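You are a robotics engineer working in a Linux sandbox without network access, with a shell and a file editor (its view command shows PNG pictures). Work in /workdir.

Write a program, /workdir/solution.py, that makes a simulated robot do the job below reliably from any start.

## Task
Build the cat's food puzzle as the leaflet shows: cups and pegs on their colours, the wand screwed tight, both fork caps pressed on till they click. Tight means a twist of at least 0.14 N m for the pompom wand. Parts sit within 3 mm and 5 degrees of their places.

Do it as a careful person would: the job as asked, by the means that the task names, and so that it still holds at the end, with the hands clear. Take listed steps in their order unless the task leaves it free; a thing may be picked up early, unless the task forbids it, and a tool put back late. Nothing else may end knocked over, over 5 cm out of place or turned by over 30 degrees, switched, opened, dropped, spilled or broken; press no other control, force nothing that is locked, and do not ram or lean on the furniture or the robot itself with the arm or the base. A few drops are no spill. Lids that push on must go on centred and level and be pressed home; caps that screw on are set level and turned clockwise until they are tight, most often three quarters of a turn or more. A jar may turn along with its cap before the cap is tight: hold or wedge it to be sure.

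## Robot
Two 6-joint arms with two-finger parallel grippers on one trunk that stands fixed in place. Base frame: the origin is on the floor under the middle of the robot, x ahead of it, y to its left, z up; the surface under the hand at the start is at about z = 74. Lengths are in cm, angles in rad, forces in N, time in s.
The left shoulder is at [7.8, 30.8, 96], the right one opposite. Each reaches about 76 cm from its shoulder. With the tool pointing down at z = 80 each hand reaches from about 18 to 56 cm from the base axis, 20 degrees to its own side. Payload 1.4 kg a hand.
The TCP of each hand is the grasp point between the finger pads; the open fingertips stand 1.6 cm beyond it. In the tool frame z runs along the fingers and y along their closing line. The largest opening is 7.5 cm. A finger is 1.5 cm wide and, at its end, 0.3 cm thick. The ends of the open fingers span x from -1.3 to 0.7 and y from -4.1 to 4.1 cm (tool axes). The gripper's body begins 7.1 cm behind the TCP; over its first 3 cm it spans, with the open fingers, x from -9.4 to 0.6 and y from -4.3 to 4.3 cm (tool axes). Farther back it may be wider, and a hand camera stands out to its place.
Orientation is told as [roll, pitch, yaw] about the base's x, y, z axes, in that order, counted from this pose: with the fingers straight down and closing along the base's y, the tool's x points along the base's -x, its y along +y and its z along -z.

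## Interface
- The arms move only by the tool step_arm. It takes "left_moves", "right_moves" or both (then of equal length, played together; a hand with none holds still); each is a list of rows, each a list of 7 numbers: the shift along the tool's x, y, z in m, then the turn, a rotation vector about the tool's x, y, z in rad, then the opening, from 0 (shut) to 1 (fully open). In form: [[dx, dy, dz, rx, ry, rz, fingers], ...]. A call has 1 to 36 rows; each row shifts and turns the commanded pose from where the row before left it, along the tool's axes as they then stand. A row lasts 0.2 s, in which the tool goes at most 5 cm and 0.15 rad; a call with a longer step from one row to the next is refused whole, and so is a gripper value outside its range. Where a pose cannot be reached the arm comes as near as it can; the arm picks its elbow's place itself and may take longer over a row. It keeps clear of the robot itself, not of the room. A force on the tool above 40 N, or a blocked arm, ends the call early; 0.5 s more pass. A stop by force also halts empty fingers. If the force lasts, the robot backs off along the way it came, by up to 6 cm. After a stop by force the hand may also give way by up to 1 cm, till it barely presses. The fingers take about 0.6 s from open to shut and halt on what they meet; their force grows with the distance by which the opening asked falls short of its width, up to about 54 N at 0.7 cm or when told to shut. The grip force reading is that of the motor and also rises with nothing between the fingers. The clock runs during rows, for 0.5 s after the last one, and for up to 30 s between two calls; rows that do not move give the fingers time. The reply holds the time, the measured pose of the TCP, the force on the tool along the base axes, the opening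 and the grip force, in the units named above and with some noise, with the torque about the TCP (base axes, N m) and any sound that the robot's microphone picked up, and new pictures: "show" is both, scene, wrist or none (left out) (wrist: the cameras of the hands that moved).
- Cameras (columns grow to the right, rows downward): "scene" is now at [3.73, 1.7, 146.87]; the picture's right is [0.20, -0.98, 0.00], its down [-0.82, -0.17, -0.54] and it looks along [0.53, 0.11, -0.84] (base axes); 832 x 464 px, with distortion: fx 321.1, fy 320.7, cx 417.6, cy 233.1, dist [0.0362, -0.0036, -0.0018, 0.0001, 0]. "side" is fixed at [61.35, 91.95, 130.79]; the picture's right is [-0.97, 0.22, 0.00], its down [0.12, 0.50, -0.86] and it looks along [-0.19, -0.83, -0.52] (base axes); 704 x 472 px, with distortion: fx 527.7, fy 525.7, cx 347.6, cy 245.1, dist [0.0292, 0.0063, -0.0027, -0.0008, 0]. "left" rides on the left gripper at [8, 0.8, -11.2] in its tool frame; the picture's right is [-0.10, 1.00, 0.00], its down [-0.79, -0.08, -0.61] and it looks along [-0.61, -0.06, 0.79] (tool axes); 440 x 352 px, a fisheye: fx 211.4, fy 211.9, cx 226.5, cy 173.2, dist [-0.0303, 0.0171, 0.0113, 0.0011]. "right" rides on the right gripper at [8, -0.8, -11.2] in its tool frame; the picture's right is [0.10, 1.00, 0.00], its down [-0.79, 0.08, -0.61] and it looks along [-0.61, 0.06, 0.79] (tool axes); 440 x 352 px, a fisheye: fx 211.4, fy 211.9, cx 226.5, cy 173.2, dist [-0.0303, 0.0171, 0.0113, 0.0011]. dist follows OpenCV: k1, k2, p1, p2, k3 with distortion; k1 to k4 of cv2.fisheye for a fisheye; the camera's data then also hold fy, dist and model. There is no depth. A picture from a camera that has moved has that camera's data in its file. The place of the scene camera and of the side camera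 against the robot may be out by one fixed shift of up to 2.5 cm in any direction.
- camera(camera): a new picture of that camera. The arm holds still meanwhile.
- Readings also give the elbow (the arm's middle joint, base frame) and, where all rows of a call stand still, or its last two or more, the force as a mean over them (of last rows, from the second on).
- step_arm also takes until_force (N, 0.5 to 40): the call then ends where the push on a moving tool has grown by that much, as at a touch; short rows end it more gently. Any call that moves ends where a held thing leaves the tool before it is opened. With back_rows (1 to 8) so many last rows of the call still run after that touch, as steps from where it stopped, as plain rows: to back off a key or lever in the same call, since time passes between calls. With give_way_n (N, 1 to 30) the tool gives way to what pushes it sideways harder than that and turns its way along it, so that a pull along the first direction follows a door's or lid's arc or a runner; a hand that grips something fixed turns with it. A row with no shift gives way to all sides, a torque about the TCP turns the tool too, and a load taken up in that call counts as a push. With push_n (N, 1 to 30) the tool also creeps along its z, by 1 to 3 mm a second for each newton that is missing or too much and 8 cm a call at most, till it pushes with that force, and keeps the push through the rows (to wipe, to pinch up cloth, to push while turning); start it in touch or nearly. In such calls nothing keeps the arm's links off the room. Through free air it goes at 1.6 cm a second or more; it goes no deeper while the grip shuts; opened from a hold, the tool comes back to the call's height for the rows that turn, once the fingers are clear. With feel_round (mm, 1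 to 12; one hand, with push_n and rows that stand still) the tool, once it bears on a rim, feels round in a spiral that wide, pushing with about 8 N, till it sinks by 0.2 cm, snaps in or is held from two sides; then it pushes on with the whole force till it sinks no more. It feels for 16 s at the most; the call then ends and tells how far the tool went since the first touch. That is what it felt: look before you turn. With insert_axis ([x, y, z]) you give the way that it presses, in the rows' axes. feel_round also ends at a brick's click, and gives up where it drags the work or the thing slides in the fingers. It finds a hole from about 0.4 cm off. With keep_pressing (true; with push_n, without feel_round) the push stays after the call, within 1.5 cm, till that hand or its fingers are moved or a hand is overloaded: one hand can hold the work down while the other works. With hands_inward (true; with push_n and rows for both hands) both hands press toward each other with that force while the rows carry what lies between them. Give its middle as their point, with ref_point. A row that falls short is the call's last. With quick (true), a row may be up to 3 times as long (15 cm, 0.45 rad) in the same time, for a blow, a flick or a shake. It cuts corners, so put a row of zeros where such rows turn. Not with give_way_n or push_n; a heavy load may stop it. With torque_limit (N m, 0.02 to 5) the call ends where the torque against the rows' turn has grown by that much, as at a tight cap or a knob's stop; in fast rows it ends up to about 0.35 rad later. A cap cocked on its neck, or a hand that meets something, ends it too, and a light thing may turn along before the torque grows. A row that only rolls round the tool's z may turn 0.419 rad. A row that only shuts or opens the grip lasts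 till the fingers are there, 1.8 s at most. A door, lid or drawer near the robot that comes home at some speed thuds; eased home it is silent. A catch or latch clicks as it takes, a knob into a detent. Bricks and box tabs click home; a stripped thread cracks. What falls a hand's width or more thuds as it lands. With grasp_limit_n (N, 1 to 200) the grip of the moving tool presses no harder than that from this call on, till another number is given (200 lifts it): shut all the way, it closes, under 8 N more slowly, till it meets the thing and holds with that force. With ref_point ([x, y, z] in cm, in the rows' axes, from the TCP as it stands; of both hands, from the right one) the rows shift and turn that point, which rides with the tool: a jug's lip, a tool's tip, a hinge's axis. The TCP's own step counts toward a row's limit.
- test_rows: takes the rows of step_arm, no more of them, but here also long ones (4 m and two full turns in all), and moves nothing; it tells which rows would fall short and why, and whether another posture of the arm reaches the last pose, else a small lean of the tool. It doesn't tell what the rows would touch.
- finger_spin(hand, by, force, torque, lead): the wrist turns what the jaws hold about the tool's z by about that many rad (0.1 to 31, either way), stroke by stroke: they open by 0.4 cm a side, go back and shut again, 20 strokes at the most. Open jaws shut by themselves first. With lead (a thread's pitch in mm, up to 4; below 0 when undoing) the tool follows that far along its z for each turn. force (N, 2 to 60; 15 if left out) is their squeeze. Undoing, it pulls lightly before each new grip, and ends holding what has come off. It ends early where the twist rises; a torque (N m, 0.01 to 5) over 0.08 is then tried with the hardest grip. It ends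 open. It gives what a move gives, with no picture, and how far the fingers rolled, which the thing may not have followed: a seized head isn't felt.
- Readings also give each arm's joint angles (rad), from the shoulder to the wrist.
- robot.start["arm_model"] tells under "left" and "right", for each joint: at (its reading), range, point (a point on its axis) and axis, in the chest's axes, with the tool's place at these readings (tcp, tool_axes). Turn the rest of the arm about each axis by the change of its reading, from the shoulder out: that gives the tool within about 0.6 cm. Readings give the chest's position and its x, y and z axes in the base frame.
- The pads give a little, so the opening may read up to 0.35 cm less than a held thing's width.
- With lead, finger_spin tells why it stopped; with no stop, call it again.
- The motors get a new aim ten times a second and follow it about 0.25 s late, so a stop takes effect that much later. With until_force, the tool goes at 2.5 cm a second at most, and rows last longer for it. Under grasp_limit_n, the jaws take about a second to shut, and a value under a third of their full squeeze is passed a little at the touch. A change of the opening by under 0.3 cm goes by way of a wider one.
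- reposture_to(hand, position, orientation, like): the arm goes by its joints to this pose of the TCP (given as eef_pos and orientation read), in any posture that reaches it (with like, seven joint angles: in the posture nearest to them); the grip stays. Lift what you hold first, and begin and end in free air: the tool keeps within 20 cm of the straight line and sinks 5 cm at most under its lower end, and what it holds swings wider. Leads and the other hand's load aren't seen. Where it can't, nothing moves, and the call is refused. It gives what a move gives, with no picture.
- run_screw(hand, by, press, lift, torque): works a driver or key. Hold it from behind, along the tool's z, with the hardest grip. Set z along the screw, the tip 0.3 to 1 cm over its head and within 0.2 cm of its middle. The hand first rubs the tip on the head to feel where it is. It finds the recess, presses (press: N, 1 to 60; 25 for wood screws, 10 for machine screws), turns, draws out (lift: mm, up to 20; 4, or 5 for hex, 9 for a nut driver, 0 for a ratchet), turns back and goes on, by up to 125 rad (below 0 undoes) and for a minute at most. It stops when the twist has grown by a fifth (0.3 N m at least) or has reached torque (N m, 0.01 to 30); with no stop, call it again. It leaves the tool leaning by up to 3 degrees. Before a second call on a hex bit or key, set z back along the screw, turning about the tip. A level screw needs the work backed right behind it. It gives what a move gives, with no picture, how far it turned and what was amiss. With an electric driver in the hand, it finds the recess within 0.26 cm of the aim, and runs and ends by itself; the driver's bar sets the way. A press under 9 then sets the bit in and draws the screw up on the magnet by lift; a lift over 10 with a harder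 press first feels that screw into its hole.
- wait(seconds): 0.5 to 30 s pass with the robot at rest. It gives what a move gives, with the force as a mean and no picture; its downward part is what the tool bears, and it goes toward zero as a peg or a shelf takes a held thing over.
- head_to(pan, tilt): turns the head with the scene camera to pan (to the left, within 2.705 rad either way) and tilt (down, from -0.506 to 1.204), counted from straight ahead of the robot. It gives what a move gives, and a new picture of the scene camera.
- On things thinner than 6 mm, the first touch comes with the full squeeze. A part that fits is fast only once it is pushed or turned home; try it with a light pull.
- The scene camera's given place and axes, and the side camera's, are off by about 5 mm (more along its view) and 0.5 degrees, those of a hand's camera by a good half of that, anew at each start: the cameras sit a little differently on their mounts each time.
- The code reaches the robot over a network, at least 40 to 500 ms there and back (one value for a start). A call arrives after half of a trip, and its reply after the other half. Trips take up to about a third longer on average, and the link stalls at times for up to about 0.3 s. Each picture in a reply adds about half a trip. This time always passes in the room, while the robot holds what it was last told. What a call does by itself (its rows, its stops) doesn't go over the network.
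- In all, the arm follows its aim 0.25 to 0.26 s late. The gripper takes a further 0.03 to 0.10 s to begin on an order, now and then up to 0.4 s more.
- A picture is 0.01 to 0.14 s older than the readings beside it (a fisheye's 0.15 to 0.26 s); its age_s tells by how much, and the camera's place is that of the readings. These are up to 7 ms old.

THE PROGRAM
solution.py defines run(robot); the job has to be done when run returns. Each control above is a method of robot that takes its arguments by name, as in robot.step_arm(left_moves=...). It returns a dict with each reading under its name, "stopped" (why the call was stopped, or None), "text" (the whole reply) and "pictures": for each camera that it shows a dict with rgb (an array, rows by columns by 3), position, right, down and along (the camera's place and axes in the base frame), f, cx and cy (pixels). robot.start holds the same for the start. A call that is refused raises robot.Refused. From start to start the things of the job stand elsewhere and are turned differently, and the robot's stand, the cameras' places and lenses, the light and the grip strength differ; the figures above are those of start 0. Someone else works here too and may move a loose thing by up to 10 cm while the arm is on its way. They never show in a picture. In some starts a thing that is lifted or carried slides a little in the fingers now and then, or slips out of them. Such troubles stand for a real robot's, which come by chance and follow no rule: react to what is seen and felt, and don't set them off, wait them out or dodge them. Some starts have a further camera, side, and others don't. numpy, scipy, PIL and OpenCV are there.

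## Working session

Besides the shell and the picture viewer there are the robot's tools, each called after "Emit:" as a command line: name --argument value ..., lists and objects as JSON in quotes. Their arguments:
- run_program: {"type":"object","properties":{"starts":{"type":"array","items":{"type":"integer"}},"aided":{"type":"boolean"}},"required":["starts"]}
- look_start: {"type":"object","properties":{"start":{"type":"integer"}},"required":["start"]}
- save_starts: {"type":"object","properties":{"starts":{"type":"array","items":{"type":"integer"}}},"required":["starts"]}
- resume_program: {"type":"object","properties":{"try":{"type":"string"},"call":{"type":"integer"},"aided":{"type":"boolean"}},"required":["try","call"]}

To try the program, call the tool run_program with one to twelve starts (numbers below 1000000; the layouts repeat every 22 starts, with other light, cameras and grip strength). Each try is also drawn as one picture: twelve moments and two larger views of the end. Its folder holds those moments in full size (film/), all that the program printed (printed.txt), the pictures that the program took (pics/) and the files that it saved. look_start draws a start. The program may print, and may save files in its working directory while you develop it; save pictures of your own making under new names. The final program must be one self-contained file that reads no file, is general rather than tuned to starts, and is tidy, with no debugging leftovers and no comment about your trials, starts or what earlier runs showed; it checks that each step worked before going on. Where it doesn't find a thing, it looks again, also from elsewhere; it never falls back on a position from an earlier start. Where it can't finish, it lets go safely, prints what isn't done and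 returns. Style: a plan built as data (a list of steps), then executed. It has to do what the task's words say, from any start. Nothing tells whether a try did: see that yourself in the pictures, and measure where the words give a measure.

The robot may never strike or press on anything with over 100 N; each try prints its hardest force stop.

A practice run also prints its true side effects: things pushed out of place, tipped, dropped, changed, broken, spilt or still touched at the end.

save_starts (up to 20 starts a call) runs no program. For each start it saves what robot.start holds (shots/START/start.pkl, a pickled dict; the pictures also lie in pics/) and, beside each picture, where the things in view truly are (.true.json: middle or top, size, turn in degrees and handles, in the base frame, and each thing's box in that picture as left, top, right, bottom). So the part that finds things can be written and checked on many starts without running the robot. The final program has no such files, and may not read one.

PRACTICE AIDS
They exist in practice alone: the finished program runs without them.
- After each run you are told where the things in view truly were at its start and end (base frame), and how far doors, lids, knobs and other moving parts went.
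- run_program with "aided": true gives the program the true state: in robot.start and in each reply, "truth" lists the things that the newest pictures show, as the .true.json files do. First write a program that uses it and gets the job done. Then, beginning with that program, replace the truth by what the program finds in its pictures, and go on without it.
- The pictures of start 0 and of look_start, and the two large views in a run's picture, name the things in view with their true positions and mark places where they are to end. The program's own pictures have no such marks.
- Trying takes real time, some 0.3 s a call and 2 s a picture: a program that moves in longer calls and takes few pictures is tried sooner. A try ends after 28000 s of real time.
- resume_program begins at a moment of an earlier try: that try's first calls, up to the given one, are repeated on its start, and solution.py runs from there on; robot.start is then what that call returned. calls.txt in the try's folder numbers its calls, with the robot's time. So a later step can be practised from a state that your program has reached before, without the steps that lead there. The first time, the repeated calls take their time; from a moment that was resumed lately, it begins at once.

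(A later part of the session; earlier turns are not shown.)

```bash
cd /workdir && cat src/f_*.py
```

```text
# ----------------------------------------------------------------------------- grasps and routes

TIP, OPEN, LET_GO, WATCHING = 1.6, 7.5, 0.9, 1.0
LENS, LENS_TILT = np.array([8.0, 0.0, -11.1]), 0.66
SLENDER = ("wand", "fork", "fence", "short peg", "tall peg")


@functools.cache
def hand_balls(side, width):
    """The hand as balls (x, y, z, radius) in the tool's frame."""
    balls = []
    for z in np.arange(TIP - 0.1, -5.3, -0.5):
        thick = np.interp(-z, (-1.6, 0.5, 2.5, 4.4, 5.3), (0.3, 0.6, 1.3, 2.1, 2.9))
        back = np.interp(-z, (-1.6, 0.5, 2.5, 4.4, 5.3), (-0.6, -2.2, -3.8, -6.2, -7.4))
        r = min(0.3, thick / 4)
        balls += [(x, s * (width / 2 + y), z, r) for x in np.linspace(back + r, 0.65 - r, round(1.8 - 1.3 * back))
                  for y in (r, thick - r) for s in (-1, 1)]
    for z, half in ((-5.8, max(4.3, width / 2 + 3)), (-6.7, max(4.3, width / 2 + 3)), (-7.8, 4.3), (-9.4, 4.3)):
        balls += [(x, y, z, 0.5) for x in np.linspace(-8.9, 0.15, 11) for y in np.linspace(0.5 - half, half - 0.5, 10)
                  if z > -6 or abs(y) > half - 0.6 or abs(x + 4.4) > 4.4]
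    balls += [(-4.4, 0, z, 3.5) for z in (-11, -13.5, -16, -19)] + [(x, 0, -19.5, 4.0) for x in (-7.5, -10)]
    balls += [(x, 0.1 * x * SIDE[side], -12.5, 1.1) for x in (0, 1.7, 3.4, 5.1, 6.5)]
    camera = pose(ry(-LENS_TILT), (8.8, 0.8 * SIDE[side], -12.2))
    balls += [(*apply(camera, corner), 0.75) for corner in itertools.product((-0.7, 0.7), repeat=3)]
    return np.array(balls, float)


def placed(balls, T):
    return np.c_[apply(T, balls[:, :3]), balls[:, 3]]


def arm_balls(side, T):
    _, elbow, wrist = forward(side, joints(side, T)[0])
    return np.array([(*(wrist + (elbow - wrist) * t), 4.5) for t in np.linspace(0, 1, 7)])


def gaps(balls, things, most=2.5, floor=TABLE):
    """Each ball's least gap to the things or the floor."""
    least = np.minimum(most, balls[:, 2] - balls[:, 3] - floor)
    low, high = (balls[:, :3] - balls[:, 3:]).min(0), (balls[:, :3] + balls[:, 3:]).max(0)
    for thing in things:
        middle, within = thing.middle, thing.shape.radius + thing.berth + most
        if norm(middle - np.clip(middle, low, high)) < within:
            near = np.flatnonzero(np.linalg.norm(balls[:, :3] - middle, axis=1) - balls[:, 3] < within)
            if len(near):
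                gap = thing.shape.distance(apply(inv(thing.T), balls[near, :3])) - balls[near, 3] - thing.berth
                least[near] = np.minimum(least[near], gap)
    return least


def clearance(balls, things, most=2.5, floor=TABLE):
    return gaps(balls, things, most, floor).min()


def in_sight(points):
    """Whether points, given in the tool's frame, show well in the hand's camera, beside the fingers when these are nearly shut."""
    rays = unit(points - LENS)
    across, down, ahead = (rays @ ry(-LENS_TILT))[:, [1, 0, 2]].T
    return (abs(across) < 0.9 * ahead) & (abs(down) < 0.65 * ahead) & ((down > 0.2 * ahead) | (abs(across) > 0.42 * ahead - 0.5 * down))


@functools.cache
def watching_poses():
    """Poses of the tool from which its camera has the origin in sight, from all round."""
    poses = []
    for slope, far, aside, tilt, roll in np.random.default_rng(0).uniform((0.4, 14, -1.1, -0.2, -0.5), (1.25, 30, 1.1, 1.3, 0.5), (1100, 5)):
        R = tool_axes(aside, tilt) @ rz(roll)
        T = pose(R, -far * ry(slope)[:, 0] - R @ LENS)
        if in_sight(inv(T)[None, :3, 3])[0]:
            poses.append(T)
    return np.array([at(0, 0, 0, bearing * DEG) @ T for bearing in range(0, 360, 20) for T in poses])


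@dataclass(eq=False)
class Grasp:
    """The tool's pose in a part's frame, the width that it holds, how much wider it opens, and what speaks against it.

    across is the part's direction that the shutting fingers bring into line with theirs."""
    G: np.ndarray
    width: float
    play: float
    cost: float = 0.0
    across: np.ndarray = None


def fan(yaw, point, width, play, cost=0.0, tilts=(-30, -15, 0, 10, 20, 30, 37, 44, 50, 55, 60), back=0.5, spin=0, skew=0):
    """Grasps round one closing line. The point lies between the pads, by back nearer to their ends than the TCP."""
    across = rx(np.clip(spin, -30, 30) * DEG) @ tool_axes(yaw * DEG)[:, 1]
    return [Grasp(pose(rx(spin * DEG) @ tool_axes((yaw + skew) * DEG, t * DEG), point) @ at(0, 0, -back), width, play, cost, across)
            for t in tilts]


def grasps_for(kind):
    """The grasps for a part that stands upright."""
    def at_tips(point, width, play, back):
        return fan(0, point, width, play, 1.2 + 8 * (back - 1.1), (44, 50, 54, 57, 60, 63, 66), back)

    if kind == "wand":
        return fan(0, (0, 0, 11.5), 2.7, 1.8, tilts=(0, 10, 20, 30, 37, 44, 50, 55, 60), back=0.1)
    if kind == "fork":
        return fan(90, (0, 0, 4.7), 1.0, 1.6, 0.2) + fan(0, (0, 0, 5.4), 3.6, 1.4) + fan(0, (0, 0, 6.6), 3.6, 1.2, 0.6)
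    if kind == "fence":
        return [g for y in (0, -2.2, 2.2) for g in fan(90, (0, y, 2.9), 0.6, 1.4, 0.3 * abs(y))]
    if kind == "cup":
        return fan(0, (0, 0, 2.7), 4.1, 1.2)
    if kind == "lid":
        return fan(0, (0, 0, 2.5), 1.45, 1.6) + at_tips((0, 0, 2.7), 1.45, 1.6, 1.1)
    if kind == "cap":
        askew = [g for skew in (-25, 0, 25) for g in fan(90, (0, -1.1, 1.1), 1.6, 2.4, 2.0, (44, 50, 54), 1.0, skew=skew)]
        return fan(0, (0, 0, 1.7), 4.2, 1.2) + fan(90, (0, 0, 1.4), 1.6, 1.4, 0.3) + askew
    if kind == "drum":
        tilts = (-15, 0, 15, 30, 40, 48, 55)
        level = [g for x in (0, -2.6) for g in fan(0, (x, 0, 0), 4.9, 1.6, 0.3 * abs(x), tilts)]
        return level + [g for x in (0, -2.6) for spin in (-37, -30, 30, 37)
                        for g in fan(0, (x, 0, 0), 4.5, 1.2, 0.3 * abs(x) + 0.1 * abs(spin) - 2.5, tilts, 1.3, spin)]
    z = 3.3 if kind == "short peg" else 5.2
    return fan(0, (0, 0, z), 1.6, 1.4, back=0.2) + [g for back in (1.1, 1.35) for g in at_tips((0, 0, z + 0.6), 1.6, 1.6, back)]


def rescues_for(kind):
    """The further grasps for a part that has fallen."""
    def sideways(z, width, below, cost=0.5):
        """For a part that lies: the fingertips end so far below its middle."""
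        outs = [(s * t, s * (TIP * math.sin(t * DEG) + 0.6 * abs(math.cos(t * DEG)) - below))
                for t in (45, 52, 60, 75, 90, 105, 120, 135) for s in (-1, 1)]
        return [g for t, out in outs for g in fan(0, (-out, 0, z), width, 1.4, cost, (t,), 0)]

    def tipped(grasps, turn):
        M = turned(np.eye(4), np.array(turn) * DEG, SHAPES[kind].middle)
        return [Grasp(M @ g.G, g.width, g.play, g.cost + 0.3, M[:3, :3] @ g.across) for g in grasps]

    if kind == "wand":
        return sideways(4.5, 0.82, 1.0) + sideways(7.5, 0.82, 1.0, 1.0)
    if kind == "fork":
        return sideways(2.0, 3.6, 0.3) + sideways(4.7, 3.6, 0.3) + tipped(sideways(2.0, 1.0, 1.3) + sideways(4.5, 1.0, 1.3), (0, 0, 90))
    if kind == "fence":
        edgewise = [g for z in (-0.6, 2.2, 5.0) for g in sideways(z, 4.0, 0.15)]
        return tipped(edgewise, (90, 0, 0)) + tipped(grasps_for(kind), (0, 180, 0))
    if kind == "cup":
        return sideways(2.2, 4.1, 0.9) + sideways(0.8, 4.1, 0.9) + tipped(grasps_for(kind), (0, 180, 0))
    if kind == "lid":
        return fan(0, (0, 0, 0.87), 4.5, 1.4, 0.5, range(60, 301, 15), 0.7)
    if kind == "cap":
        flat = fan(0, (0, 0, 1.7), 4.2, 1.2) + fan(90, (0, 0, 1.4), 1.6, 1.4, 0.3)
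        return [g for turn in (90, 180, 270) for g in tipped(flat, (0, turn, 0))] + tipped(sideways(0.75, 1.6, 0.0), (0, 0, 90))
    if kind == "drum":
        return []
    height = SHAPES[kind].corners[:, 2].max()
    return sideways(height - 1.2, 1.6, 0.6) + sideways(1.8, 1.6, 0.6) + tipped(fan(0, (0, 0, height - 1.9), 1.6, 1.4), (0, 180, 0))


KINDS = [kind for kind in SHAPES if kind not in ("board", "holder", "leaflet")]
GRASPS = {kind: grasps_for(kind) for kind in KINDS}
RESCUES = {kind: rescues_for(kind) for kind in KINDS}


def way_out(tool):
    """The steepest direction in which open fingers can leave a part without brushing it."""
    return unit(UP - tool[:3, 1] * tool[2, 1])


@dataclass(eq=False)
class Seat:
    """A place for a part: its pose on the carrier (none: in the room) and how far it sinks on its way in.

    via holds the shifts and turns, in the seat's own frame, that the part goes through besides; it comes in at the first."""
    local: np.ndarray
    carrier: Thing = None
    depth: float = 0.0
    cost: float = 0.0
    via: tuple = ()

    @property
    def T(self):
        return self.local if self.carrier is None else self.carrier.T @ self.local

    def entry(self, turn):
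        return self.T @ self.via[0] @ turn if self.via else raised(self.T @ turn, self.depth + 0.35)


FEET = {"fork": (0.5, 1.8), "fence": (0.3, 4.2), "cap": (0.56, 1.87), "cup": 2.05, "lid": 1.75, "short peg": 0.46, "tall peg": 0.46}


@dataclass
class Hook:
    """A way into a seat with one corner of the part's foot ahead, in the seat's frame.

    The part is tilted for that corner to be lowest, lands short of the seat's wall and is drawn along pull."""
    corner: np.ndarray
    tilt: np.ndarray
    pull: np.ndarray
    short: np.ndarray

    @staticmethod
    def of(kind, direction, lean=1.0):
        half, d = np.r_[np.broadcast_to(FEET[kind], 2), 1], np.r_[direction, 0.0]
        pull = -d if kind == "cap" else d
        return Hook(half * d, np.cross(UP, lean * np.minimum(0.22 / half, 11 * DEG) * d), pull, np.minimum(0.7 * half, 0.4) * pull)

    def at(self, corner, lean=1.0):
        """The part's pose with its corner at a point."""
        return shifted(turned(np.eye(4), lean * self.tilt, self.corner), corner - self.corner)

    def poses(self, depth):
        """The poses before it lands and after it has been drawn."""
        return self.at(self.corner - self.short + (depth + 0.3) * UP), self.at(self.corner + 0.1 * self.pull + (depth - 0.25) * UP)


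def symmetries(kind, T):
    """The turns that leave a part at this pose as good as it is."""
    if kind in ROUND:
        return np.array([at(0, 0, 0, k * 10 * DEG) for k in range(36)])
    spins = range(-70, 71, 7) if kind == "drum" and T[2, 3] > TABLE + 6 else (0,)
    return np.array([pose(rz(yaw) @ rx(spin * DEG)) for yaw in (0, math.pi) for spin in spins])


class Choice:
    """The ways in which one hand can hold a part at one seat with given grasps. Obstacles are looked at only on demand."""

    def __init__(self, world, side, kind, seat, grasps, things):
        self.side, self.kind, self.grasps, self.things = side, kind, grasps, things
        self.offsets, self.play = world.errors(side)[:6], LET_GO if seat.depth else OPEN
        self.surface = seat.T[2, 3] + seat.depth if seat.depth else 0.0
        self.variants = seat.T @ symmetries(kind, seat.T)
        self.tools = self.variants[None] @ np.array([g.G for g in grasps])[:, None]
        self.via = [seat.T @ M @ inv(seat.T) for M in seat.via]
        self.strain = self.strains(np.eye(4))
        self.hindrance = np.full(self.strain.shape, np.nan)

    def strains(self, move):
        """How awkward each way is for the arm if the seat is first moved like this."""
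        tools = move @ self.tools
        spare = np.min([room(self.side, move @ M @ self.tools, self.offsets) for M in [np.eye(4), at(0, 0, 4.5)] + self.via], 0)
        lean, slant = np.arccos(np.clip(-tools[..., 2, 2], -1, 1)), abs(tools[..., 2, 1])
        askew = joints(self.side, tools)[0][..., 4:] - (math.pi / 2, 0)
        blind = np.maximum(0, self.surface + 4.5 - (tools @ (*LENS, 1))[..., 2])
        strain = 4 * np.exp(-np.maximum(spare, 0) / 1.2) + 0.6 * lean**2 + 0.1 * np.sum(askew**2, -1) + slant + 0.4 * blind
        return np.where((spare > 0.1) & (slant < 0.9), strain, np.inf)

    def bounds(self):
        return (self.strain + np.nan_to_num(self.hindrance, posinf=np.inf)).min(1)

    def best(self, extra=0.0, strain=None):
        """The least cost, given an extra cost for each grasp, with the indices of its grasp and its variant."""
        strain = (self.strain if strain is None else strain) + np.reshape(extra, (-1, 1))
        while True:
            costs = strain + np.nan_to_num(self.hindrance, posinf=np.inf)
            g, s = np.unravel_index(costs.argmin(), costs.shape)
            if np.isinf(costs[g, s]) or not np.isnan(self.hindrance[g, s]):
                return costs[g, s], g, s
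            grasp, tool = self.grasps[g], self.tools[g, s]
            hand = placed(hand_balls(self.side, round(grasp.width + min(grasp.play, self.play), 1)), tool)
            shut = placed(hand_balls(self.side, round(grasp.width, 1)), tool)
            if np.isfinite(self.strain[g, s]):
                hand = np.vstack([hand, arm_balls(self.side, tool)])
            swept = [hand + (*h * way_out(tool), 0) for h in (0, 1.5, 3.5, 6)] + [placed(shut, M) for M in self.via]
            gap = clearance(np.vstack(swept), self.things, 1.2)
            self.hindrance[g, s] = 3 * math.exp(-gap / 0.3) if gap > 0.08 else np.inf

    def ranked(self, extra):
        """The cost and the indices of each grasp's best way, the cheapest first."""
        extra = np.array(extra, float)
        while np.isfinite((found := self.best(extra))[0]):
            yield found
            extra[found[1]] = np.inf

    def variant(self, g):
        return self.variants[self.best(np.where(np.arange(len(self.grasps)) == g, 0, np.inf))[2]]


def is_free(world, seat, part):
    """Whether a part has room at a seat."""
    corners = apply(seat.T, part.shape.corners)
    others = [p for p in world.parts if p is not part and p.T is not None]
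    loose = [p for p in others if p.carrier is None and not upright(p.T)]
    return all(norm((p.T - seat.T)[:3, 3]) > 1.0 for p in others) and clearance(np.c_[corners, np.zeros(len(corners))], loose, floor=0) > 0


def free_spots(world, part):
    """Free places on the table, well apart, each with the room that is left round a part there."""
    spots = np.array([(x, y, TABLE + 1) for x in range(27, 62, 3) for y in range(-42, 52, 3)], float)
    rooms = np.min([t.shape.distance(apply(inv(t.T), spots)) for t in world.things(without=[part])], 0) - min(part.shape.radius, 5.5)
    taken = []
    for i in np.argsort(abs(spots[:, 1]) - 5 * np.minimum(rooms, 4)):
        if rooms[i] > 1.5 and all(norm(spots[i, :2] - p) > 8 for p, _ in taken) and len(taken) < 16:
            taken.append((spots[i, :2], rooms[i]))
    return taken


def resting_places(world, part):
    """Where a part can be put down on its way: free holes and slots, and free parts of the table."""
    seats = [Seat(T, world.holder, HOLDER_TOP - T[2, 3], 1.0) for T in HOLDER_PLACES.get(part.kind.replace("short", "tall"), ())]
    if "peg" in part.kind:
        seats += [Seat(at(*p, SUNK), world.board, 1.2, 1.0) for holes in PEG_HOLES.values() for p in holes]
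    if part.kind in ("fork", "fence"):
        seats += [Seat(at(*p, SUNK), world.board, 1.2, 1.0) for p in (FORK_SLOTS if part.kind == "fork" else FENCE_SLOTS)]
    topples, yaws = part.kind in SLENDER, (0,) if part.kind in ROUND else range(0, 180, 30)
    return [seat for seat in seats if is_free(world, seat, part)] + [
        Seat(standing(part.kind, *spot, yaw * DEG), cost=1.0 + 4 * topples + 3 / free) for spot, free in free_spots(world, part) for yaw in yaws]


@functools.cache
def meeting_poses(side):
    """Poses in which a hand may hold out a part for the other."""
    samples = np.random.default_rng(0).uniform((28, -10, 87, -0.6, 0, -2), (48, 10, 100, 2.0, 1.9, 2), (2500, 6))
    poses = np.array([pose(tool_axes(-SIDE[side] * yaw, tilt) @ rz(roll), (x, y, z)) for x, y, z, yaw, tilt, roll in samples])
    return poses[np.minimum(room(side, poses, np.zeros(6)), room(side, poses @ at(0, 0, -5), np.zeros(6))) > 3]


@dataclass
class Meeting:
    """A hand-over: the part's pose, the grasp of the hand that takes it with the turn that it refers to, and where the part goes next."""
    T: np.ndarray
    grasp: Grasp
    turn: np.ndarray
    seat: Seat


def place_to_meet(world, part, side, hold, tool, width):
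    """Where one hand can hold out a part for the other to take it with the tool at this pose on it: the cost and the part's pose."""
    other, things = OTHER[side], world.obstacles(without=[part])
    givers = meeting_poses(side)
    takers = givers @ inv(hold.G) @ tool
    spare = np.min([room(other, takers @ at(0, 0, -back), world.errors(other)[:6]) for back in (0, 6)], 0)
    apart = np.linalg.norm(((givers - takers) @ (-4.4, 0, -24, 1))[:, :2], axis=1)
    costs = 3 * np.exp(-spare / 3) + 0.04 * (givers[:, 2, 3] - 87) + 3 * np.exp(-(apart - 14) / 5)
    for i in np.argsort(np.where(spare > 1.5, costs, np.inf))[:min(12, np.sum(spare > 1.5))]:
        giver = np.r_[placed(hand_balls(side, round(hold.width + 1.5, 1)), givers[i]), arm_balls(side, givers[i])]
        taker = np.r_[placed(hand_balls(other, round(width, 1)), takers[i]), arm_balls(other, takers[i])]
        limbs = [whole_arm(s, T, width)[-2:] for s, T in ((other, takers[i]), (side, givers[i]))]
        if clearance(np.r_[giver, taker], things, 3.5) > 3 and min(clearance(giver, limbs[0]), clearance(taker, limbs[1])) > 0.5:
            return costs[i], givers[i] @ inv(hold.G)
    return np.inf, None


def best_meeting(world, part, side, holds, seats):
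    """The cheapest hand-over from a hand with one of the holds, each a cost and a grasp, on the way to one of the seats.

    Returns the cost, the hold's grasp and the meeting."""
    other, grasps, things, best = OTHER[side], GRASPS[part.kind], world.obstacles(without=[part]), (np.inf, None, None)
    takes = [(cost + seat.cost, grasps[g], seat) for seat in seats
             for cost, g, _ in itertools.islice(Choice(world, other, part.kind, seat, grasps, things).ranked([g.cost for g in grasps]), 14)]
    takes = {grasp: (cost, grasp, seat) for cost, grasp, seat in sorted(takes, key=lambda entry: -entry[0])}.values()
    for (first, hold), (second, grasp, seat) in sorted(itertools.product(holds, takes), key=lambda pair: pair[0][0] + pair[1][0]):
        if first + second + 0.8 > best[0]:
            break
        width = grasp.width + grasp.play + 0.6
        giver = whole_hand(hold.G, hold.width, 0.0)
        leaving = [t for back in (0, 2.5) for t in whole_hand(hold.G @ at(0, 0, -back), hold.width + 1.2, 0.0)]
        for turn in symmetries(part.kind, np.eye(4))[::3 if part.kind in ROUND else 1]:
            tool = turn @ grasp.G
            gap = clearance(placed(hand_balls(other, round(grasp.width, 1)), tool), leaving, 1.2, -np.inf)
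            if gap > 0.25:
                coming = np.vstack([placed(hand_balls(other, round(width, 1)), tool @ at(0, 0, -back)) for back in (0, 2.5, 5)])
                gap = min(gap, clearance(coming, giver, 1.2, -np.inf))
            if gap > 0.25 and first + second + 3 * math.exp(-gap / 0.4) < best[0]:
                cost, T = place_to_meet(world, part, side, hold, tool, width)
                best = min(best, (first + second + 3 * math.exp(-gap / 0.4) + cost, hold, Meeting(T, grasp, turn, seat)), key=lambda entry: entry[0])
    return best


@dataclass
class Leg:
    """One carry: the hand, its grasp, the turn of the part's frame that the grasp refers to, where the part goes and whether it changes hands."""
    side: str
    grasp: Grasp
    turn: np.ndarray
    seat: Seat
    handed: bool = False


def grasps_of(part):
    return GRASPS[part.kind] + ([] if upright(part.T) else RESCUES[part.kind])


def route_by_hand_over(world, part, goal, shunned):
    """The cheapest way to bring a part to its seat, or else to a resting place, with a change of hands: its cost and its leg."""
    grasps, things, holds, best = grasps_of(part), world.obstacles(without=[part]), {}, (np.inf, [])
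    for side in SIDE:
        choice = Choice(world, side, part.kind, Seat(part.T), grasps, things)
        ways = itertools.islice(choice.ranked([g.cost + 2 * shunned.count((side, g)) for g in grasps]), 14)
        holds[side] = {grasps[g]: (cost, inv(part.T) @ choice.variants[s]) for cost, g, s in ways}
    for fee, seats in ((4.0, lambda: [goal]), (7.0, lambda: [] if upright(part.T) else resting_places(world, part)[:24])):
        for side in SIDE:
            if holds[side] and fee + 2 < best[0]:
                cost, grasp, meeting = best_meeting(world, part, side, [(c, g) for g, (c, _) in holds[side].items()], seats())
                if fee + cost < best[0]:
                    best = (fee + cost, [Leg(side, grasp, holds[side][grasp][1], meeting.seat, True)])
    return best


def route(world, part, goal, shunned=(), carries=(1, 2, 3)):
    """The cheapest way to bring a part to its seat in so many carries: its cost and its legs."""
    grasps, things = grasps_of(part), world.obstacles(without=[part])
    seats, choices = [Seat(part.T), goal], []
    penalty = np.array([[g.cost + 2 * shunned.count((side, g)) for g in grasps] for side in SIDE]).ravel()
    best = (np.inf, [])
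    for count in carries:
        if best[0] < 3.0 * count - 1:
            break
        if count > 1 and len(seats) == 2:
            seats += resting_places(world, part)
        choices += [[Choice(world, side, part.kind, seat, grasps, things) for side in SIDE] for seat in seats[len(choices):]]
        table = np.array([np.concatenate([c.bounds() for c in pair]) for pair in choices])
        stay = np.array([np.inf, np.inf] + [seat.cost for seat in seats[2:]])
        while True:
            first, last = (table + table[0] + penalty).min(1) + stay, (table + table[1] + penalty).min(1) + stay
            if count == 1:
                stops = []
            elif count == 2:
                stops = [np.argmin(first + last - np.where(np.isinf(stay), 0, stay))]
            else:
                a, b = np.argsort(first)[:30], np.argsort(last)[:30]
                middle = (table[a, None] + table[b] + penalty).min(2)
                i, j = np.unravel_index((first[a, None] + last[b] + middle).argmin(), middle.shape)
                stops = [a[i], b[j]]
            path, total, legs, before = [0, *stops, 1], stay[stops].sum(), [], table.copy()
            for start, end in zip(path, path[1:]):
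                costs = before[start] + before[end] + penalty
                total += costs.min()
                hand, g = divmod(costs.argmin(), len(grasps))
                for node in (end, start):
                    variant = choices[node][hand].variant(g)
                    table[node, costs.argmin()] = choices[node][hand].bounds()[g]
                legs.append(Leg(list(SIDE)[hand], grasps[g], inv(seats[start].T) @ variant, seats[end]))
            if total >= best[0]:
                break
            if np.array_equal(table, before):
                best = (total, legs)
                break
    return best


# ----------------------------------------------------------------------------- where the board should lie

BOARD_GYRATION = 10.5
PINCHES = [Seat(at(u, -9.6, BOARD_TOP + 0.15, math.pi)) for u, _ in CUP_WELLS.values()]
PINCH_GRASPS = [Grasp(pose(tool_axes(0, t * DEG)) @ at(0, 0, -0.5), 1.8, 1.8) for t in (0, 10, 20, 30)]


def dragged(T, point, shift, steps=8):
    """The poses that a sliding board goes through when one of its points is pulled straight by shift."""
    way = [T]
    for _ in range(steps):
        lever, d = way[-1][:3, :3] @ point * (1, 1, 0), np.r_[shift / steps, 0]
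        turn = np.cross(lever, d) / (BOARD_GYRATION**2 + lever @ lever)
        way.append(shifted(turned(way[-1], turn, apply(way[-1], point)), d))
    return way


def sweeps_clear(world, way):
    """Whether the board can slide through these poses without meeting anything."""
    board = world.board
    others = [t for t in world.obstacles(without=[board]) if t.carrier is not board]
    corners = np.concatenate([apply(t.T, s.points[::3]) for t in others for s in t.shape.solids])
    corners = corners[corners[:, 2] < TABLE + BOARD_TOP] * (1, 1, 0) + (0, 0, TABLE - 1)
    gaps = [np.max(abs(apply(inv(T), corners)[:, :2]) - (16, 10.5), 1) for T in way]
    edges = np.concatenate([apply(T, board.shape.corners) for T in way])
    return edges[:, 0].min() > 20 and np.all(np.array(gaps) > np.minimum(gaps[0] - 0.15, np.linspace(0.8, 1.8, len(way))[:, None]))


def best_drag(world, jobs):
    """How to drag the board so that the jobs, each a part's kind with its alternative seats, get easier.

    Returns the hand, the tool's pose in the board's frame and the board's way, or nothing if it had best stay."""
    board, things, rows = world.board, [world.board, TRUNK], []
    for kind, seats in jobs:
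        grasps = GRASPS[kind]
        fetch = np.min([[Choice(world, side, kind, Seat(p.T), grasps, [TRUNK]).bounds() for side in SIDE] for p in world.parts if p.kind == kind], 0)
        extra = np.minimum(fetch - fetch.min(), 4.0 if kind in ("fence", "wand") else 1.0) if np.isfinite(fetch.min()) else np.zeros(fetch.shape)
        rows.append([(Choice(world, side, kind, seat, grasps, things), e + [g.cost for g in grasps]) for side, e in zip(SIDE, extra) for seat in seats])
        things = things + [Thing(kind, SHAPES[kind], "wood", seats[0].T)]

    def burden(T):
        move = T @ inv(board.T)
        return sum(min(15, *(choice.best(extra, choice.strains(move))[0] for choice, extra in row)) ** 1.3 for row in rows)

    options = [(burden(board.T) - 2.5, None)]
    for pinch in PINCHES:
        for length, direction in itertools.product((3, 5, 7.5, 10, 13), circle(1, 12)):
            way = dragged(board.T, pinch.local[:3, 3], length * direction)
            if sweeps_clear(world, way):
                moved = between(board.T, way[-1])
                options.append((burden(way[-1]) + 0.3 * norm(moved[3:]) + 0.05 * abs(moved[2]) / DEG, (pinch, way)))
    for _, drag in sorted(options, key=lambda entry: entry[0]):
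        if drag is None:
            break
        pinch, way = drag
        via = [inv(board.T @ pinch.local) @ T @ pinch.local for T in way[2::2]]
        seat, near = Seat(pinch.local, board, via=via), world.obstacles(without=[board])
        choices = [Choice(world, side, "board", seat, PINCH_GRASPS, near) for side in SIDE]
        (cost, g, s), choice = min(((c.best(), c) for c in choices), key=lambda entry: entry[0][0])
        if cost < 3.5:
            return choice.side, inv(board.T) @ choice.tools[g, s], way
```

```bash
cd /workdir && sed -n '197,222p' src/b_shapes.py; sed -n '1,80p' src/c_vision.py; cat src/g_*.py
```

```text
KNUCKLES = {s: Shape([box((-9.4, 0.7), (0, 3 * s), (-7.1, -4.3), spacing=9)]) for s in (-1, 1)}
PALM = Shape([box((-9.4, 0.7), 4.5, (-9.5, -7), spacing=9), box((-7.3, -1.5), 2.9, (-20, -9), spacing=9)])
WRIST = Shape([box((0, 10.5), 2.2, (-14.2, -10.4), spacing=9), box((-14, 0), 4, (-24, -15.5), spacing=9)])
LIMB = Shape([lathe([(4.5, -3), (4.5, 28)], n=8)])
TRUNK = Thing("trunk", Shape([box((-20, 16.5), 44, (TABLE, 85.6), spacing=9)]
                             + [lathe([(7.6, 85), (7.6, 102)], n=12, T=at(6, 30 * s, 0)) for s in (-1, 1)]), "robot", np.eye(4), True, 1.2)


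def gripper(tool, width, vague=True, berth=0.0):
    """The fingers and the palm, as things that show in the hand's own camera."""
    jaws = [Thing("finger", shapes[s], "robot", tool @ at(0, s * width / 2, 0), vague or shapes is KNUCKLES, berth)
            for shapes in (FINGERS, KNUCKLES) for s in (-1, 1)]
    return jaws + [Thing("palm", PALM, "robot", tool, True, berth)]


def whole_hand(tool, width, berth):
    return gripper(tool, width, berth=berth) + [Thing("wrist", WRIST, "robot", tool, True, 1.7 * berth)]


def whole_arm(side, tool, width, berth=1.5):
    """An arm as things that the other one has to look past and keep clear of."""
    _, elbow, wrist = forward(side, joints(side, tool)[0])
    limbs = [Thing("limb", LIMB, "robot", pose(rot(aligning(UP, end - elbow)), elbow), True, 4.0) for end in (arm_base(side), wrist)]
    return whole_hand(tool, width, berth) + limbs


# ----------------------------------------------------------------------------- pictures

TONE_AXES = np.array([[0.707, 0.408, 0.26], [-0.707, 0.408, 0.26], [0.0, -0.816, 0.26]])
BLUR = 0.3


class View:
    """One picture with its lens, the camera's pose as told (given) and as it is believed to be (T), and the robot's parts that may show."""

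    def __init__(self, picture):
        self.hands = []
        self.rgb = np.asarray(picture["rgb"])
        self.image = self.rgb.astype(np.float32)
        U, _, V = np.linalg.svd(np.array([picture["right"], picture["down"], picture["along"]], float).T)
        self.given = pose(U @ V, picture["position"])
        self.T = self.given.copy()
        self.f = np.array([picture["f"], picture.get("fy", picture["f"])], float)
        self.centre = np.array([picture["cx"], picture["cy"]], float)
        self.k = np.r_[np.asarray(picture.get("dist", ()), float), np.zeros(5)][:5]
        self.fisheye = picture.get("model") == "fisheye"
        self.size = np.array(self.rgb.shape[1::-1])
        self.tones = tone(cv2.GaussianBlur(self.image, (0, 0), 0.9)).astype(np.float32)

    @property
    def eye(self):
        return self.T[:3, 3]

    def project(self, points):
        Q, k = (np.asarray(points, float) - self.eye) @ self.T[:3, :3], self.k
        if self.fisheye:
            r = np.hypot(Q[..., 0], Q[..., 1]) + 1e-9
            t = np.arctan2(r, Q[..., 2])
            s = t * t
            flat = Q[..., :2] * (t * (1 + s * (k[0] + s * (k[1] + s * (k[2] + s * k[3])))) / r)[..., None]
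        else:
            depth = np.maximum(Q[..., 2], 1e-3)
            x, y = np.clip(Q[..., 0] / depth, -2, 2), np.clip(Q[..., 1] / depth, -2, 2)
            s = x * x + y * y
            d = 1 + s * (k[0] + s * (k[1] + s * k[4]))
            flat = np.stack([x * d + 2 * k[2] * x * y + k[3] * (s + 2 * x * x),
                             y * d + k[2] * (s + 2 * y * y) + 2 * k[3] * x * y], -1)
        return flat * self.f + self.centre

    def rays(self, pixels):
        m, k = (np.asarray(pixels, float) - self.centre) / self.f, self.k
        if self.fisheye:
            d = np.linalg.norm(m, axis=-1, keepdims=True) + 1e-9
            t = d
            for _ in range(6):
                s = t * t
                t = d / (1 + s * (k[0] + s * (k[1] + s * (k[2] + s * k[3]))))
            local = np.concatenate([m / d * np.sin(t), np.cos(t)], -1)
        else:
            m = cv2.undistortPoints(m.reshape(-1, 1, 2), np.eye(3), k).reshape(m.shape)
            local = unit(np.concatenate([m, np.ones(m.shape[:-1] + (1,))], -1))
        return local @ self.T[:3, :3].T

    def on_level(self, pixels, z):
        d = self.rays(pixels)
        return self.eye + d * ((z - self.eye[2]) / np.minimum(d[..., 2], -1e-3))[..., None]

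    def shows(self, pixels, border=4):
        inside = ((pixels > border) & (pixels < self.size - 1 - border)).all(-1)
        return inside & (np.linalg.norm(pixels - self.centre, axis=-1) < 226 - border) if self.fisheye else inside

    def sample(self, pixels, image=None, how=cv2.INTER_CUBIC):
        image = self.image if image is None else image
        grid = pixels.reshape(-1, pixels.shape[-2], 2).astype(np.float32)
        values = cv2.remap(image, grid, None, how, borderMode=cv2.BORDER_REPLICATE)
        return values.reshape(pixels.shape[:-1] + image.shape[2:])


def tone(rgb):
    """Log colour as two hue axes and a brightness axis. Differences of tones don't depend on the light's colour."""
    return np.log(np.clip(rgb, 0, 255) + 10.0) @ TONE_AXES


def cast(eye, rays, things, swell=0.0):
    """For each ray: how far off it meets the first thing, that thing's index (-1: none) and its colour."""
    far = np.where(rays[:, 2] < -1e-3, (TABLE - eye[2]) / np.minimum(rays[:, 2], -1e-3), 1e4)
# ----------------------------------------------------------------------------- arms

JOINT_PLAY = np.array([0.12, 0.05, 0.05, 0.06, 0.08, 0.08]) * DEG
STIFFNESS = np.array([200, 300, 200, 20, 15, 15]) * 100.0
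SQUEEZE = {"cup": 28, "lid": 30, "drum": 35, "wand": 42}
FULL_SQUEEZE = 200


class Trouble(Exception):
    """A move did not go as it should."""


class Changed(Trouble):
    """Things are not as they were when the move was planned, but it is known how they are."""


def line_of(A, B, shift, turn):
    """Poses from A, which is left out, to B, in steps no longer than these."""
    twist = between(A, B)
    n = max(1, math.ceil(norm(twist[3:]) / shift), math.ceil(norm(twist[:3]) / turn))
    return [nudged(A, twist * (i + 1) / n) for i in range(n)]


class Arm:
    """One arm with its gripper and camera. Its methods take and give true poses; aim and told are in the robot's own terms.

    held is the part in the fingers and grip its pose in the tool's frame; watched tells that the other hand's camera is on it.
    The arm is adrift while its aim is known only roughly."""

    def __init__(self, robot, world, side):
        self.robot, self.world, self.side = robot, world, side
        self.heard, self.bias, self.trail, self.adrift, self.partner = "", np.zeros(6), np.zeros(6), False, None
        self.note(robot.start)
        self.aim, self.opening = self.told, self.width
        self.held, self.grip, self.watched = None, None, False
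        self.camera = pose(rot(rotvec((inv(self.told) @ View(self.picture).given)[:3, :3])), LENS + (0, 0.8 * SIDE[side], 0))
        self.parking = pose(tool_axes(45 * DEG * SIDE[side]), (22, 50 * SIDE[side], 99))

    def note(self, reply):
        self.reply, self.picture = reply, (reply.get("pictures") or {}).get(self.side)
        self.told = pose(Rotation.from_euler("xyz", reply[self.side + "_orientation"]).as_matrix() @ DOWN, reply[self.side + "_eef_pos"])
        self.q = np.delete(reply[self.side + "_joint angles"], 2)
        self.width = reply[self.side + "_grip_width"]
        self.force = np.array(reply.get(self.side + "_mean force", reply[self.side + "_force"]))
        self.torque = np.array(reply[self.side + "_wrist_torque"])
        self.heard += str(reply.get("heard") or "")

    def mount(self, x=None):
        return nudged(self.camera, self.world.errors(self.side, x)[10:])

    def tool(self, x=None):
        """Where the tool is, by the readings."""
        return forward(self.side, sagged(self.q, self.world.errors(self.side, x)))[0] @ inv(forward(self.side, self.q)[0]) @ self.told

    def where(self):
        """Where the tool is, by the readings and the last picture."""
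        return nudged(self.tool(), self.bias)

    def load(self):
        return self.where() @ self.grip

    def target(self):
        """Where the tool is told to be."""
        return forward(self.side, sagged(joints(self.side, self.aim)[0], self.world.errors(self.side)))[0]

    def lag(self):
        return (self.target() - self.tool())[:3, 3]

    def order(self, T):
        q = true = joints(self.side, T)[0]
        for _ in range(3):
            q = q + true - sagged(q, self.world.errors(self.side))
        return forward(self.side, np.clip(q, JOINT_RANGE[:, 0] + (0, 0, FOREARM_BEND, 0, 0, 0), JOINT_RANGE[:, 1]))[0]

    def room(self, T):
        return room(self.side, T, self.world.errors(self.side)[:6])

    def rows(self, aims):
        steps, fingers = [inv(a) @ b for a, b in zip(aims, aims[1:])], float(np.clip(self.opening / OPEN, 0, 1))
        return [[*(step[:3, 3] / 100).tolist(), *rotvec(step[:3, :3]).tolist(), fingers] for step in steps]

    def allowed(self, way):
        """Whether the robot itself finds a way clear."""
        aims = [self.aim] + [self.order(T) for T in way[::-1][::1 + len(way) // 36][::-1]]
        return "fall short" not in self.robot.test_rows(**{self.side + "_moves": self.rows(aims)})["text"]

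    def move(self, *poses, opening=None, still=0, pace=3.5, look=False, **options):
        """Goes through the poses in straight lines, pace cm a row, then stands still. Returns whether it was stopped."""
        self.opening = self.opening if opening is None else opening
        start, aims = self.target(), [self.aim]
        for end in poses:
            for T in line_of(start, end, pace, pace / 30):
                aims += line_of(aims[-1], self.order(T), 4.8, 0.14)
            start = end
        aims += [aims[-1]] * (still + 2 * look)
        rows, stopped = self.rows(aims), False
        for i in range(0, len(rows), 36):
            last = i + 36 >= len(rows)
            self.note(self.robot.step_arm(**{self.side + "_moves": rows[i:i + 36]}, show="wrist" if look and last else "none", **options))
            self.aim = aims[-1] if last else aims[i + 36]
            stopped = bool(self.reply["stopped"]) or "out of reach" in self.reply["text"]
            if stopped:
                self.aim, self.adrift = self.told, True
                break
        if self.held is not None and self.opening == 0 and self.width < 0.25:
            part, self.held = self.held, None
            self.world.lose(part, self.tool() @ self.grip, fell=True)
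            raise Trouble(f"the {part.kind} slipped out of the fingers")
        return stopped

    def settle(self, T, within=0.07):
        """Brings the tool, or the part that it holds, to a pose by the readings: soft joints stop a little short of their aim.

        Returns how far off it ends."""
        frame = np.eye(4) if self.held is None else self.grip
        for _ in range(5):
            miss = between(self.where() @ frame, T)
            if norm(miss[3:5]) < within and abs(miss[5]) < 0.15 and norm(miss[:3]) < 1.0 * DEG:
                break
            aim = nudged(self.target() @ frame, miss * (1.0 if norm(miss[3:]) > 0.5 else 0.85))
            if norm((aim - T)[:3, 3]) > 1.2 + self.adrift or self.move(aim @ inv(frame), pace=0.8):
                break
        self.trail = between(self.where(), self.target())
        return norm((self.where() @ frame - T)[:3, 3])

    def aim_to_push(self, T, force, point):
        """The aim that makes the tool push with a force at a point while it is held at the pose T: the joints give like springs."""
        J = slopes(lambda q: forward(self.side, q)[0], joints(self.side, T)[0])
        give = J @ (J.T @ np.r_[np.cross(point - T[:3, 3], force), force] / STIFFNESS)
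        return nudged(T, give + self.trail)

    def bear(self, *stages, **options):
        """Leads the held part through stages, each a pose of it, the force that it is to push with there and the point that pushes."""
        aims = [self.aim_to_push(T @ inv(self.grip), force, point) for T, force, point in stages]
        if self.move(*aims, **{"pace": 0.45, **options}):
            raise Trouble(f"the hand with the {self.held.kind} was stopped")

    def ease(self):
        """Takes the strain off the arm, without moving the tool."""
        self.move(nudged(self.tool(), 0.15 * between(self.tool(), self.target())), pace=1.0)

    def resync(self):
        """In free air, sets the robot's aim anew."""
        self.aim = self.told
        if clearance(self.balls(self.target()), self.obstacles()) < 0.7:
            return
        try:
            self.note(self.robot.reposture_to(hand=self.side, position=self.aim[:3, 3].tolist(), like=list(self.reply[self.side + "_joint angles"]),
                                              orientation=Rotation.from_matrix(self.aim[:3, :3] @ DOWN).as_euler("xyz").tolist()))
            self.adrift = False
        except self.robot.Refused:
            pass

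    def body(self):
        return whole_arm(self.side, self.where(), self.width)

    def show_load(self):
        if self.held is not None:
            self.held.put(self.load())

    def look(self, base=None, search=False):
        """The hand camera's picture at this place, with its pose fitted to the board and the holder, and the tool's pose by it.

        A base that is named must show where it is thought to be, or near by."""
        if self.picture is None:
            self.move(look=True)
        world, view, self.picture = self.world, View(self.picture), None
        J = slopes(lambda q: forward(self.side, q)[0] @ self.camera, self.q) * JOINT_PLAY
        bent = 1 + max(0.0, norm(self.force) - 3)
        wobble = J @ J.T + np.diag([5e-4 * bent] * 3 + [0.03 * bent] * 3) ** 2
        ahead = apply(self.tool(), (-3, 0, 4))
        anchors = sorted(world.bases, key=lambda t: (t is not base, t.shape.distance(apply(inv(t.T), ahead))))
        self.bias, view.hands, findings = np.zeros(6), gripper(self.tool(), self.width) + self.partner.body(), []
        self.show_load()
        self.partner.show_load()
        for play, slack in ((1, 0.02), (6, 0.15), (6, 0.8), (6, 2.5))[:2 if base is None else 4]:
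            findings.append(world.weigh(view, lambda x: self.tool(x) @ self.mount(x), wobble * play**2, anchors, search or play > 1, slack))
            if findings[-1].share > 0.6 or findings[0].shown < 25:
                break
        best = max(enumerate(findings), key=lambda entry: entry[1].share - 0.06 * entry[0])[1]
        if not world.adopt(view, best) and base is not None and best.shown >= 25:
            raise Trouble(f"the {base.kind} is not where it was")
        view.good, view.tool = best.good, view.T @ inv(self.mount())
        self.bias, view.hands = between(self.tool(), view.tool), gripper(view.tool, self.width) + self.partner.body()
        self.show_load()
        return view

    def both_views(self, base, search=False):
        """The hand's own picture, and the other hand's if that one watches."""
        if not self.watched:
            return [self.look(base, search)]
        side_view = self.partner.look(base, search)
        base = base or self.world.board
        local = inv(base.T) @ side_view.T
        own = self.look(search=search)
        side_view.T, side_view.hands = base.T @ local, gripper(side_view.tool, self.partner.width) + self.body()
        return [own, side_view]

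    def look_at_fingers(self):
        """Learns from the open fingers how the camera sits on the hand."""
        view, tool = View(self.picture), self.tool()
        view.hands = gripper(tool, self.width, vague=False)
        world, wobble = self.world, np.diag([2e-4] * 3 + [0.01] * 3) ** 2
        world.adopt(view, world.weigh(view, lambda x: tool @ self.mount(x), wobble, view.hands[:2], True))

    def look_at_load(self, views):
        """Measures how the held part sits in the fingers. It may have slid between the pads."""
        part, tool, things, found = self.held, views[0].tool, self.world.things(), []
        R, tcp = tool[:3, :3], tool[:3, 3]
        for slid, shift, turn in ((False, 0.08 * len(views), 0.03), (True, 0.5, 0.2)):
            part.T, firm = tool @ self.grip, turn / 2 if part.kind == "wand" else 0.008
            spread = block_diag(R * (firm, turn, firm), R * (shift, 0.04, shift))
            twist = spread @ seek([outline(view, part, things) for view in views], tcp, spread, 1500 if slid else 200)[0]
            part.T = shifted(turned(part.T, twist[:3], tcp), twist[3:])
            spread = pivoted(spread, part.T[:3, 3] - tcp)
            if part.kind == "drum":
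                spread = np.c_[spread, np.r_[0.1 * part.T[:3, 0], 0, 0, 0]]
            fit(views, part, things, spread, (3, 2.5, 2))
            good, shown = support(views, part, things)
            found.append((good - 0.3 * shown - slid * (4 + 0.12 * shown / len(views) ** 2), part.T))
        part.T = max(found, key=lambda entry: entry[0])[1]
        self.grip = inv(tool) @ part.T

    def balls(self, T, loaded=True, spread=0.0):
        balls = [placed(hand_balls(self.side, round(max(self.opening, self.width + spread), 1)), T), arm_balls(self.side, T)]
        if loaded and self.held is not None:
            corners = self.held.shape.corners[::1 + len(self.held.shape.corners) // 50]
            balls.append(np.c_[apply(T @ self.grip, corners), np.full(len(corners), 0.3)])
        return np.vstack(balls)

    def obstacles(self):
        return self.world.obstacles(without=[self.held])

    def way_up(self, T, level):
        """Poses from T up to a level: straight up while the arm can, then from the shoulder."""
        way = [T]
        while T[2, 3] < level - 0.1 and len(way) < 30:
            above = raised(T, min(2.0, level - T[2, 3]))
            T = above if self.room(above) > min(0.2, self.room(T)) else forward(self.side, joints(self.side, T)[0] - (0, 0.035, 0, 0, 0, 0))[0]
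            way.append(T)
        return way

    def rise(self, h, **options):
        return self.move(*self.way_up(self.target(), self.target()[2, 3] + h)[1:], **{"pace": 1.0, **options})

    def gap_to(self, body, way):
        return min(clearance(self.balls(T), body, 4.0, 0) for T in way)

    def ways_to(self, T, body):
        """Ways up, across and down to a pose that are clear of all things and of the other arm's body, low and roomy ones first."""
        start, things, cramped = self.target(), self.obstacles(), []
        allowance = max(0.0, 1.0 - self.gap_to(body, [start, T]))
        for swing, level in itertools.product((0, 0.35) if body else (0,), min(start[2, 3], T[2, 3]) + np.arange(0, 31, 3)):
            up, down = self.way_up(start, level), self.way_up(T, level)
            a, b = joints(self.side, up[-1])[0], joints(self.side, down[-1])[0]
            a_out, b_out = (np.r_[min(q[0], max(a[0], b[0]) - swing), q[1:]] if swing else q for q in (a, b))
            across = [forward(self.side, q)[0] for p, r in ((a, a_out), (a_out, b_out), (b_out, b))
                      for q in np.linspace(p, r, 1 + int(abs(r - p).max() / 0.035))[1:]] or [down[-1]]
            way = up[1:] + across[1::2][:-1] + down[::-1]
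            gap = min(clearance(self.balls(P), things) for P in across)
            if body and gap > 0.5:
                gap = min(gap, self.gap_to(body, way) + allowance + 1.3)
            if gap > 2.2:
                yield way
            elif gap > 0.5:
                cramped.append((gap, way))
        yield from (way for _, way in sorted(cramped, key=lambda entry: -entry[0]))

    def travel(self, T, **options):
        """Goes to a pose. If the other arm is in the way, it makes room, unless it holds something."""
        if self.adrift or norm(self.lag()) > 1.2:
            self.resync()
        stays = self.partner.held is not None or T is self.parking
        for way in itertools.islice(self.ways_to(T, self.partner.body() if stays else []), 4):
            if not stays and self.gap_to(self.partner.body(), way + [raised(T, -5)]) < 2:
                self.partner.park()
            if self.gap_to(self.partner.body() + [TRUNK], way) > 2.5 or self.allowed(way):
                self.bias = np.zeros(6)
                if self.move(*way, **options):
                    raise Trouble("the arm was stopped on its way")
                return self.show_load()
        raise Trouble("there is no clear way for the arm")

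    def park(self, first=True):
        """Takes an empty hand out of the way. If the other is in its way, that one goes first."""
        self.partner.watched = False
        if self.held is None and norm((self.tool() - self.parking)[:3, 3]) > 6:
            try:
                self.travel(self.parking)
            except Trouble:
                if not first:
                    raise
                self.partner.park(False)
                self.travel(self.parking)

    def viewpoints(self, points, along, body=()):
        """Poses from which the camera sees the points past all things and the other arm's body, best along a direction, with their costs."""
        middle, here = np.mean(points, 0), self.target()
        poses = at(*middle) @ watching_poses()
        if self.opening == WATCHING and in_sight(apply(inv(here), [middle]))[0]:
            poses = np.r_[[here], poses]
        poses = poses[self.room(poses) > 1.2]
        hand, things = hand_balls(self.side, WATCHING), self.obstacles() + list(body)
        few = np.r_[hand[::40], hand[-12::2]]
        rough = np.dstack([few[:, :3] @ poses[:, :3, :3].transpose(0, 2, 1) + poses[:, None, :3, 3], np.tile(few[:, 3], (len(poses), 1))])
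        poses = poses[gaps(rough.reshape(-1, 4), things, floor=TABLE + 3).reshape(len(poses), -1).min(1) > 1.5] if len(poses) else poses
        eyes, screens = (poses @ (*LENS, 1))[:, :3], self.world.things(without=[self.partner.held]) + list(body)
        hidden = np.mean([cast(p, unit(eyes - p), screens, 0.2)[0] < np.linalg.norm(eyes - p, axis=1) for p in points], 0)
        stays = np.linalg.norm(poses - here, axis=(1, 2)) < 1e-6
        costs = np.linalg.norm(eyes - middle, axis=1) + 30 * (1 - abs(unit(eyes - middle) @ along)) + 25 * hidden - 5 * stays
        costs += 4 * np.exp(-self.room(poses) / 3)
        for i in np.argsort(costs):
            if hidden[i] < 0.7 and clearance(np.r_[placed(hand, poses[i]), arm_balls(self.side, poses[i])], things) > 1.5:
                yield costs[i], poses[i]

    def ask_to_watch(self, T):
        """Has the other hand watch the held part at a pose from the side: the hand's own camera can't tell near from far."""
        tool, witness, corners = T @ inv(self.grip), self.partner, self.held.shape.corners
        points = apply(T, corners[np.random.default_rng(0).permutation(len(corners))[:10]])
        self.watched = False
        body = [t for lift in (-1, 5) for t in whole_arm(self.side, raised(tool, lift), self.width + LET_GO)]
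        for _, place in itertools.islice(witness.viewpoints(points, unit(tool[:3, 1] * (1, 1, 0)), body), 3):
            with contextlib.suppress(Trouble):
                if norm(between(witness.target(), place)) > 0.01:
                    witness.travel(place, opening=WATCHING, look=True)
                self.watched = True
                return
```

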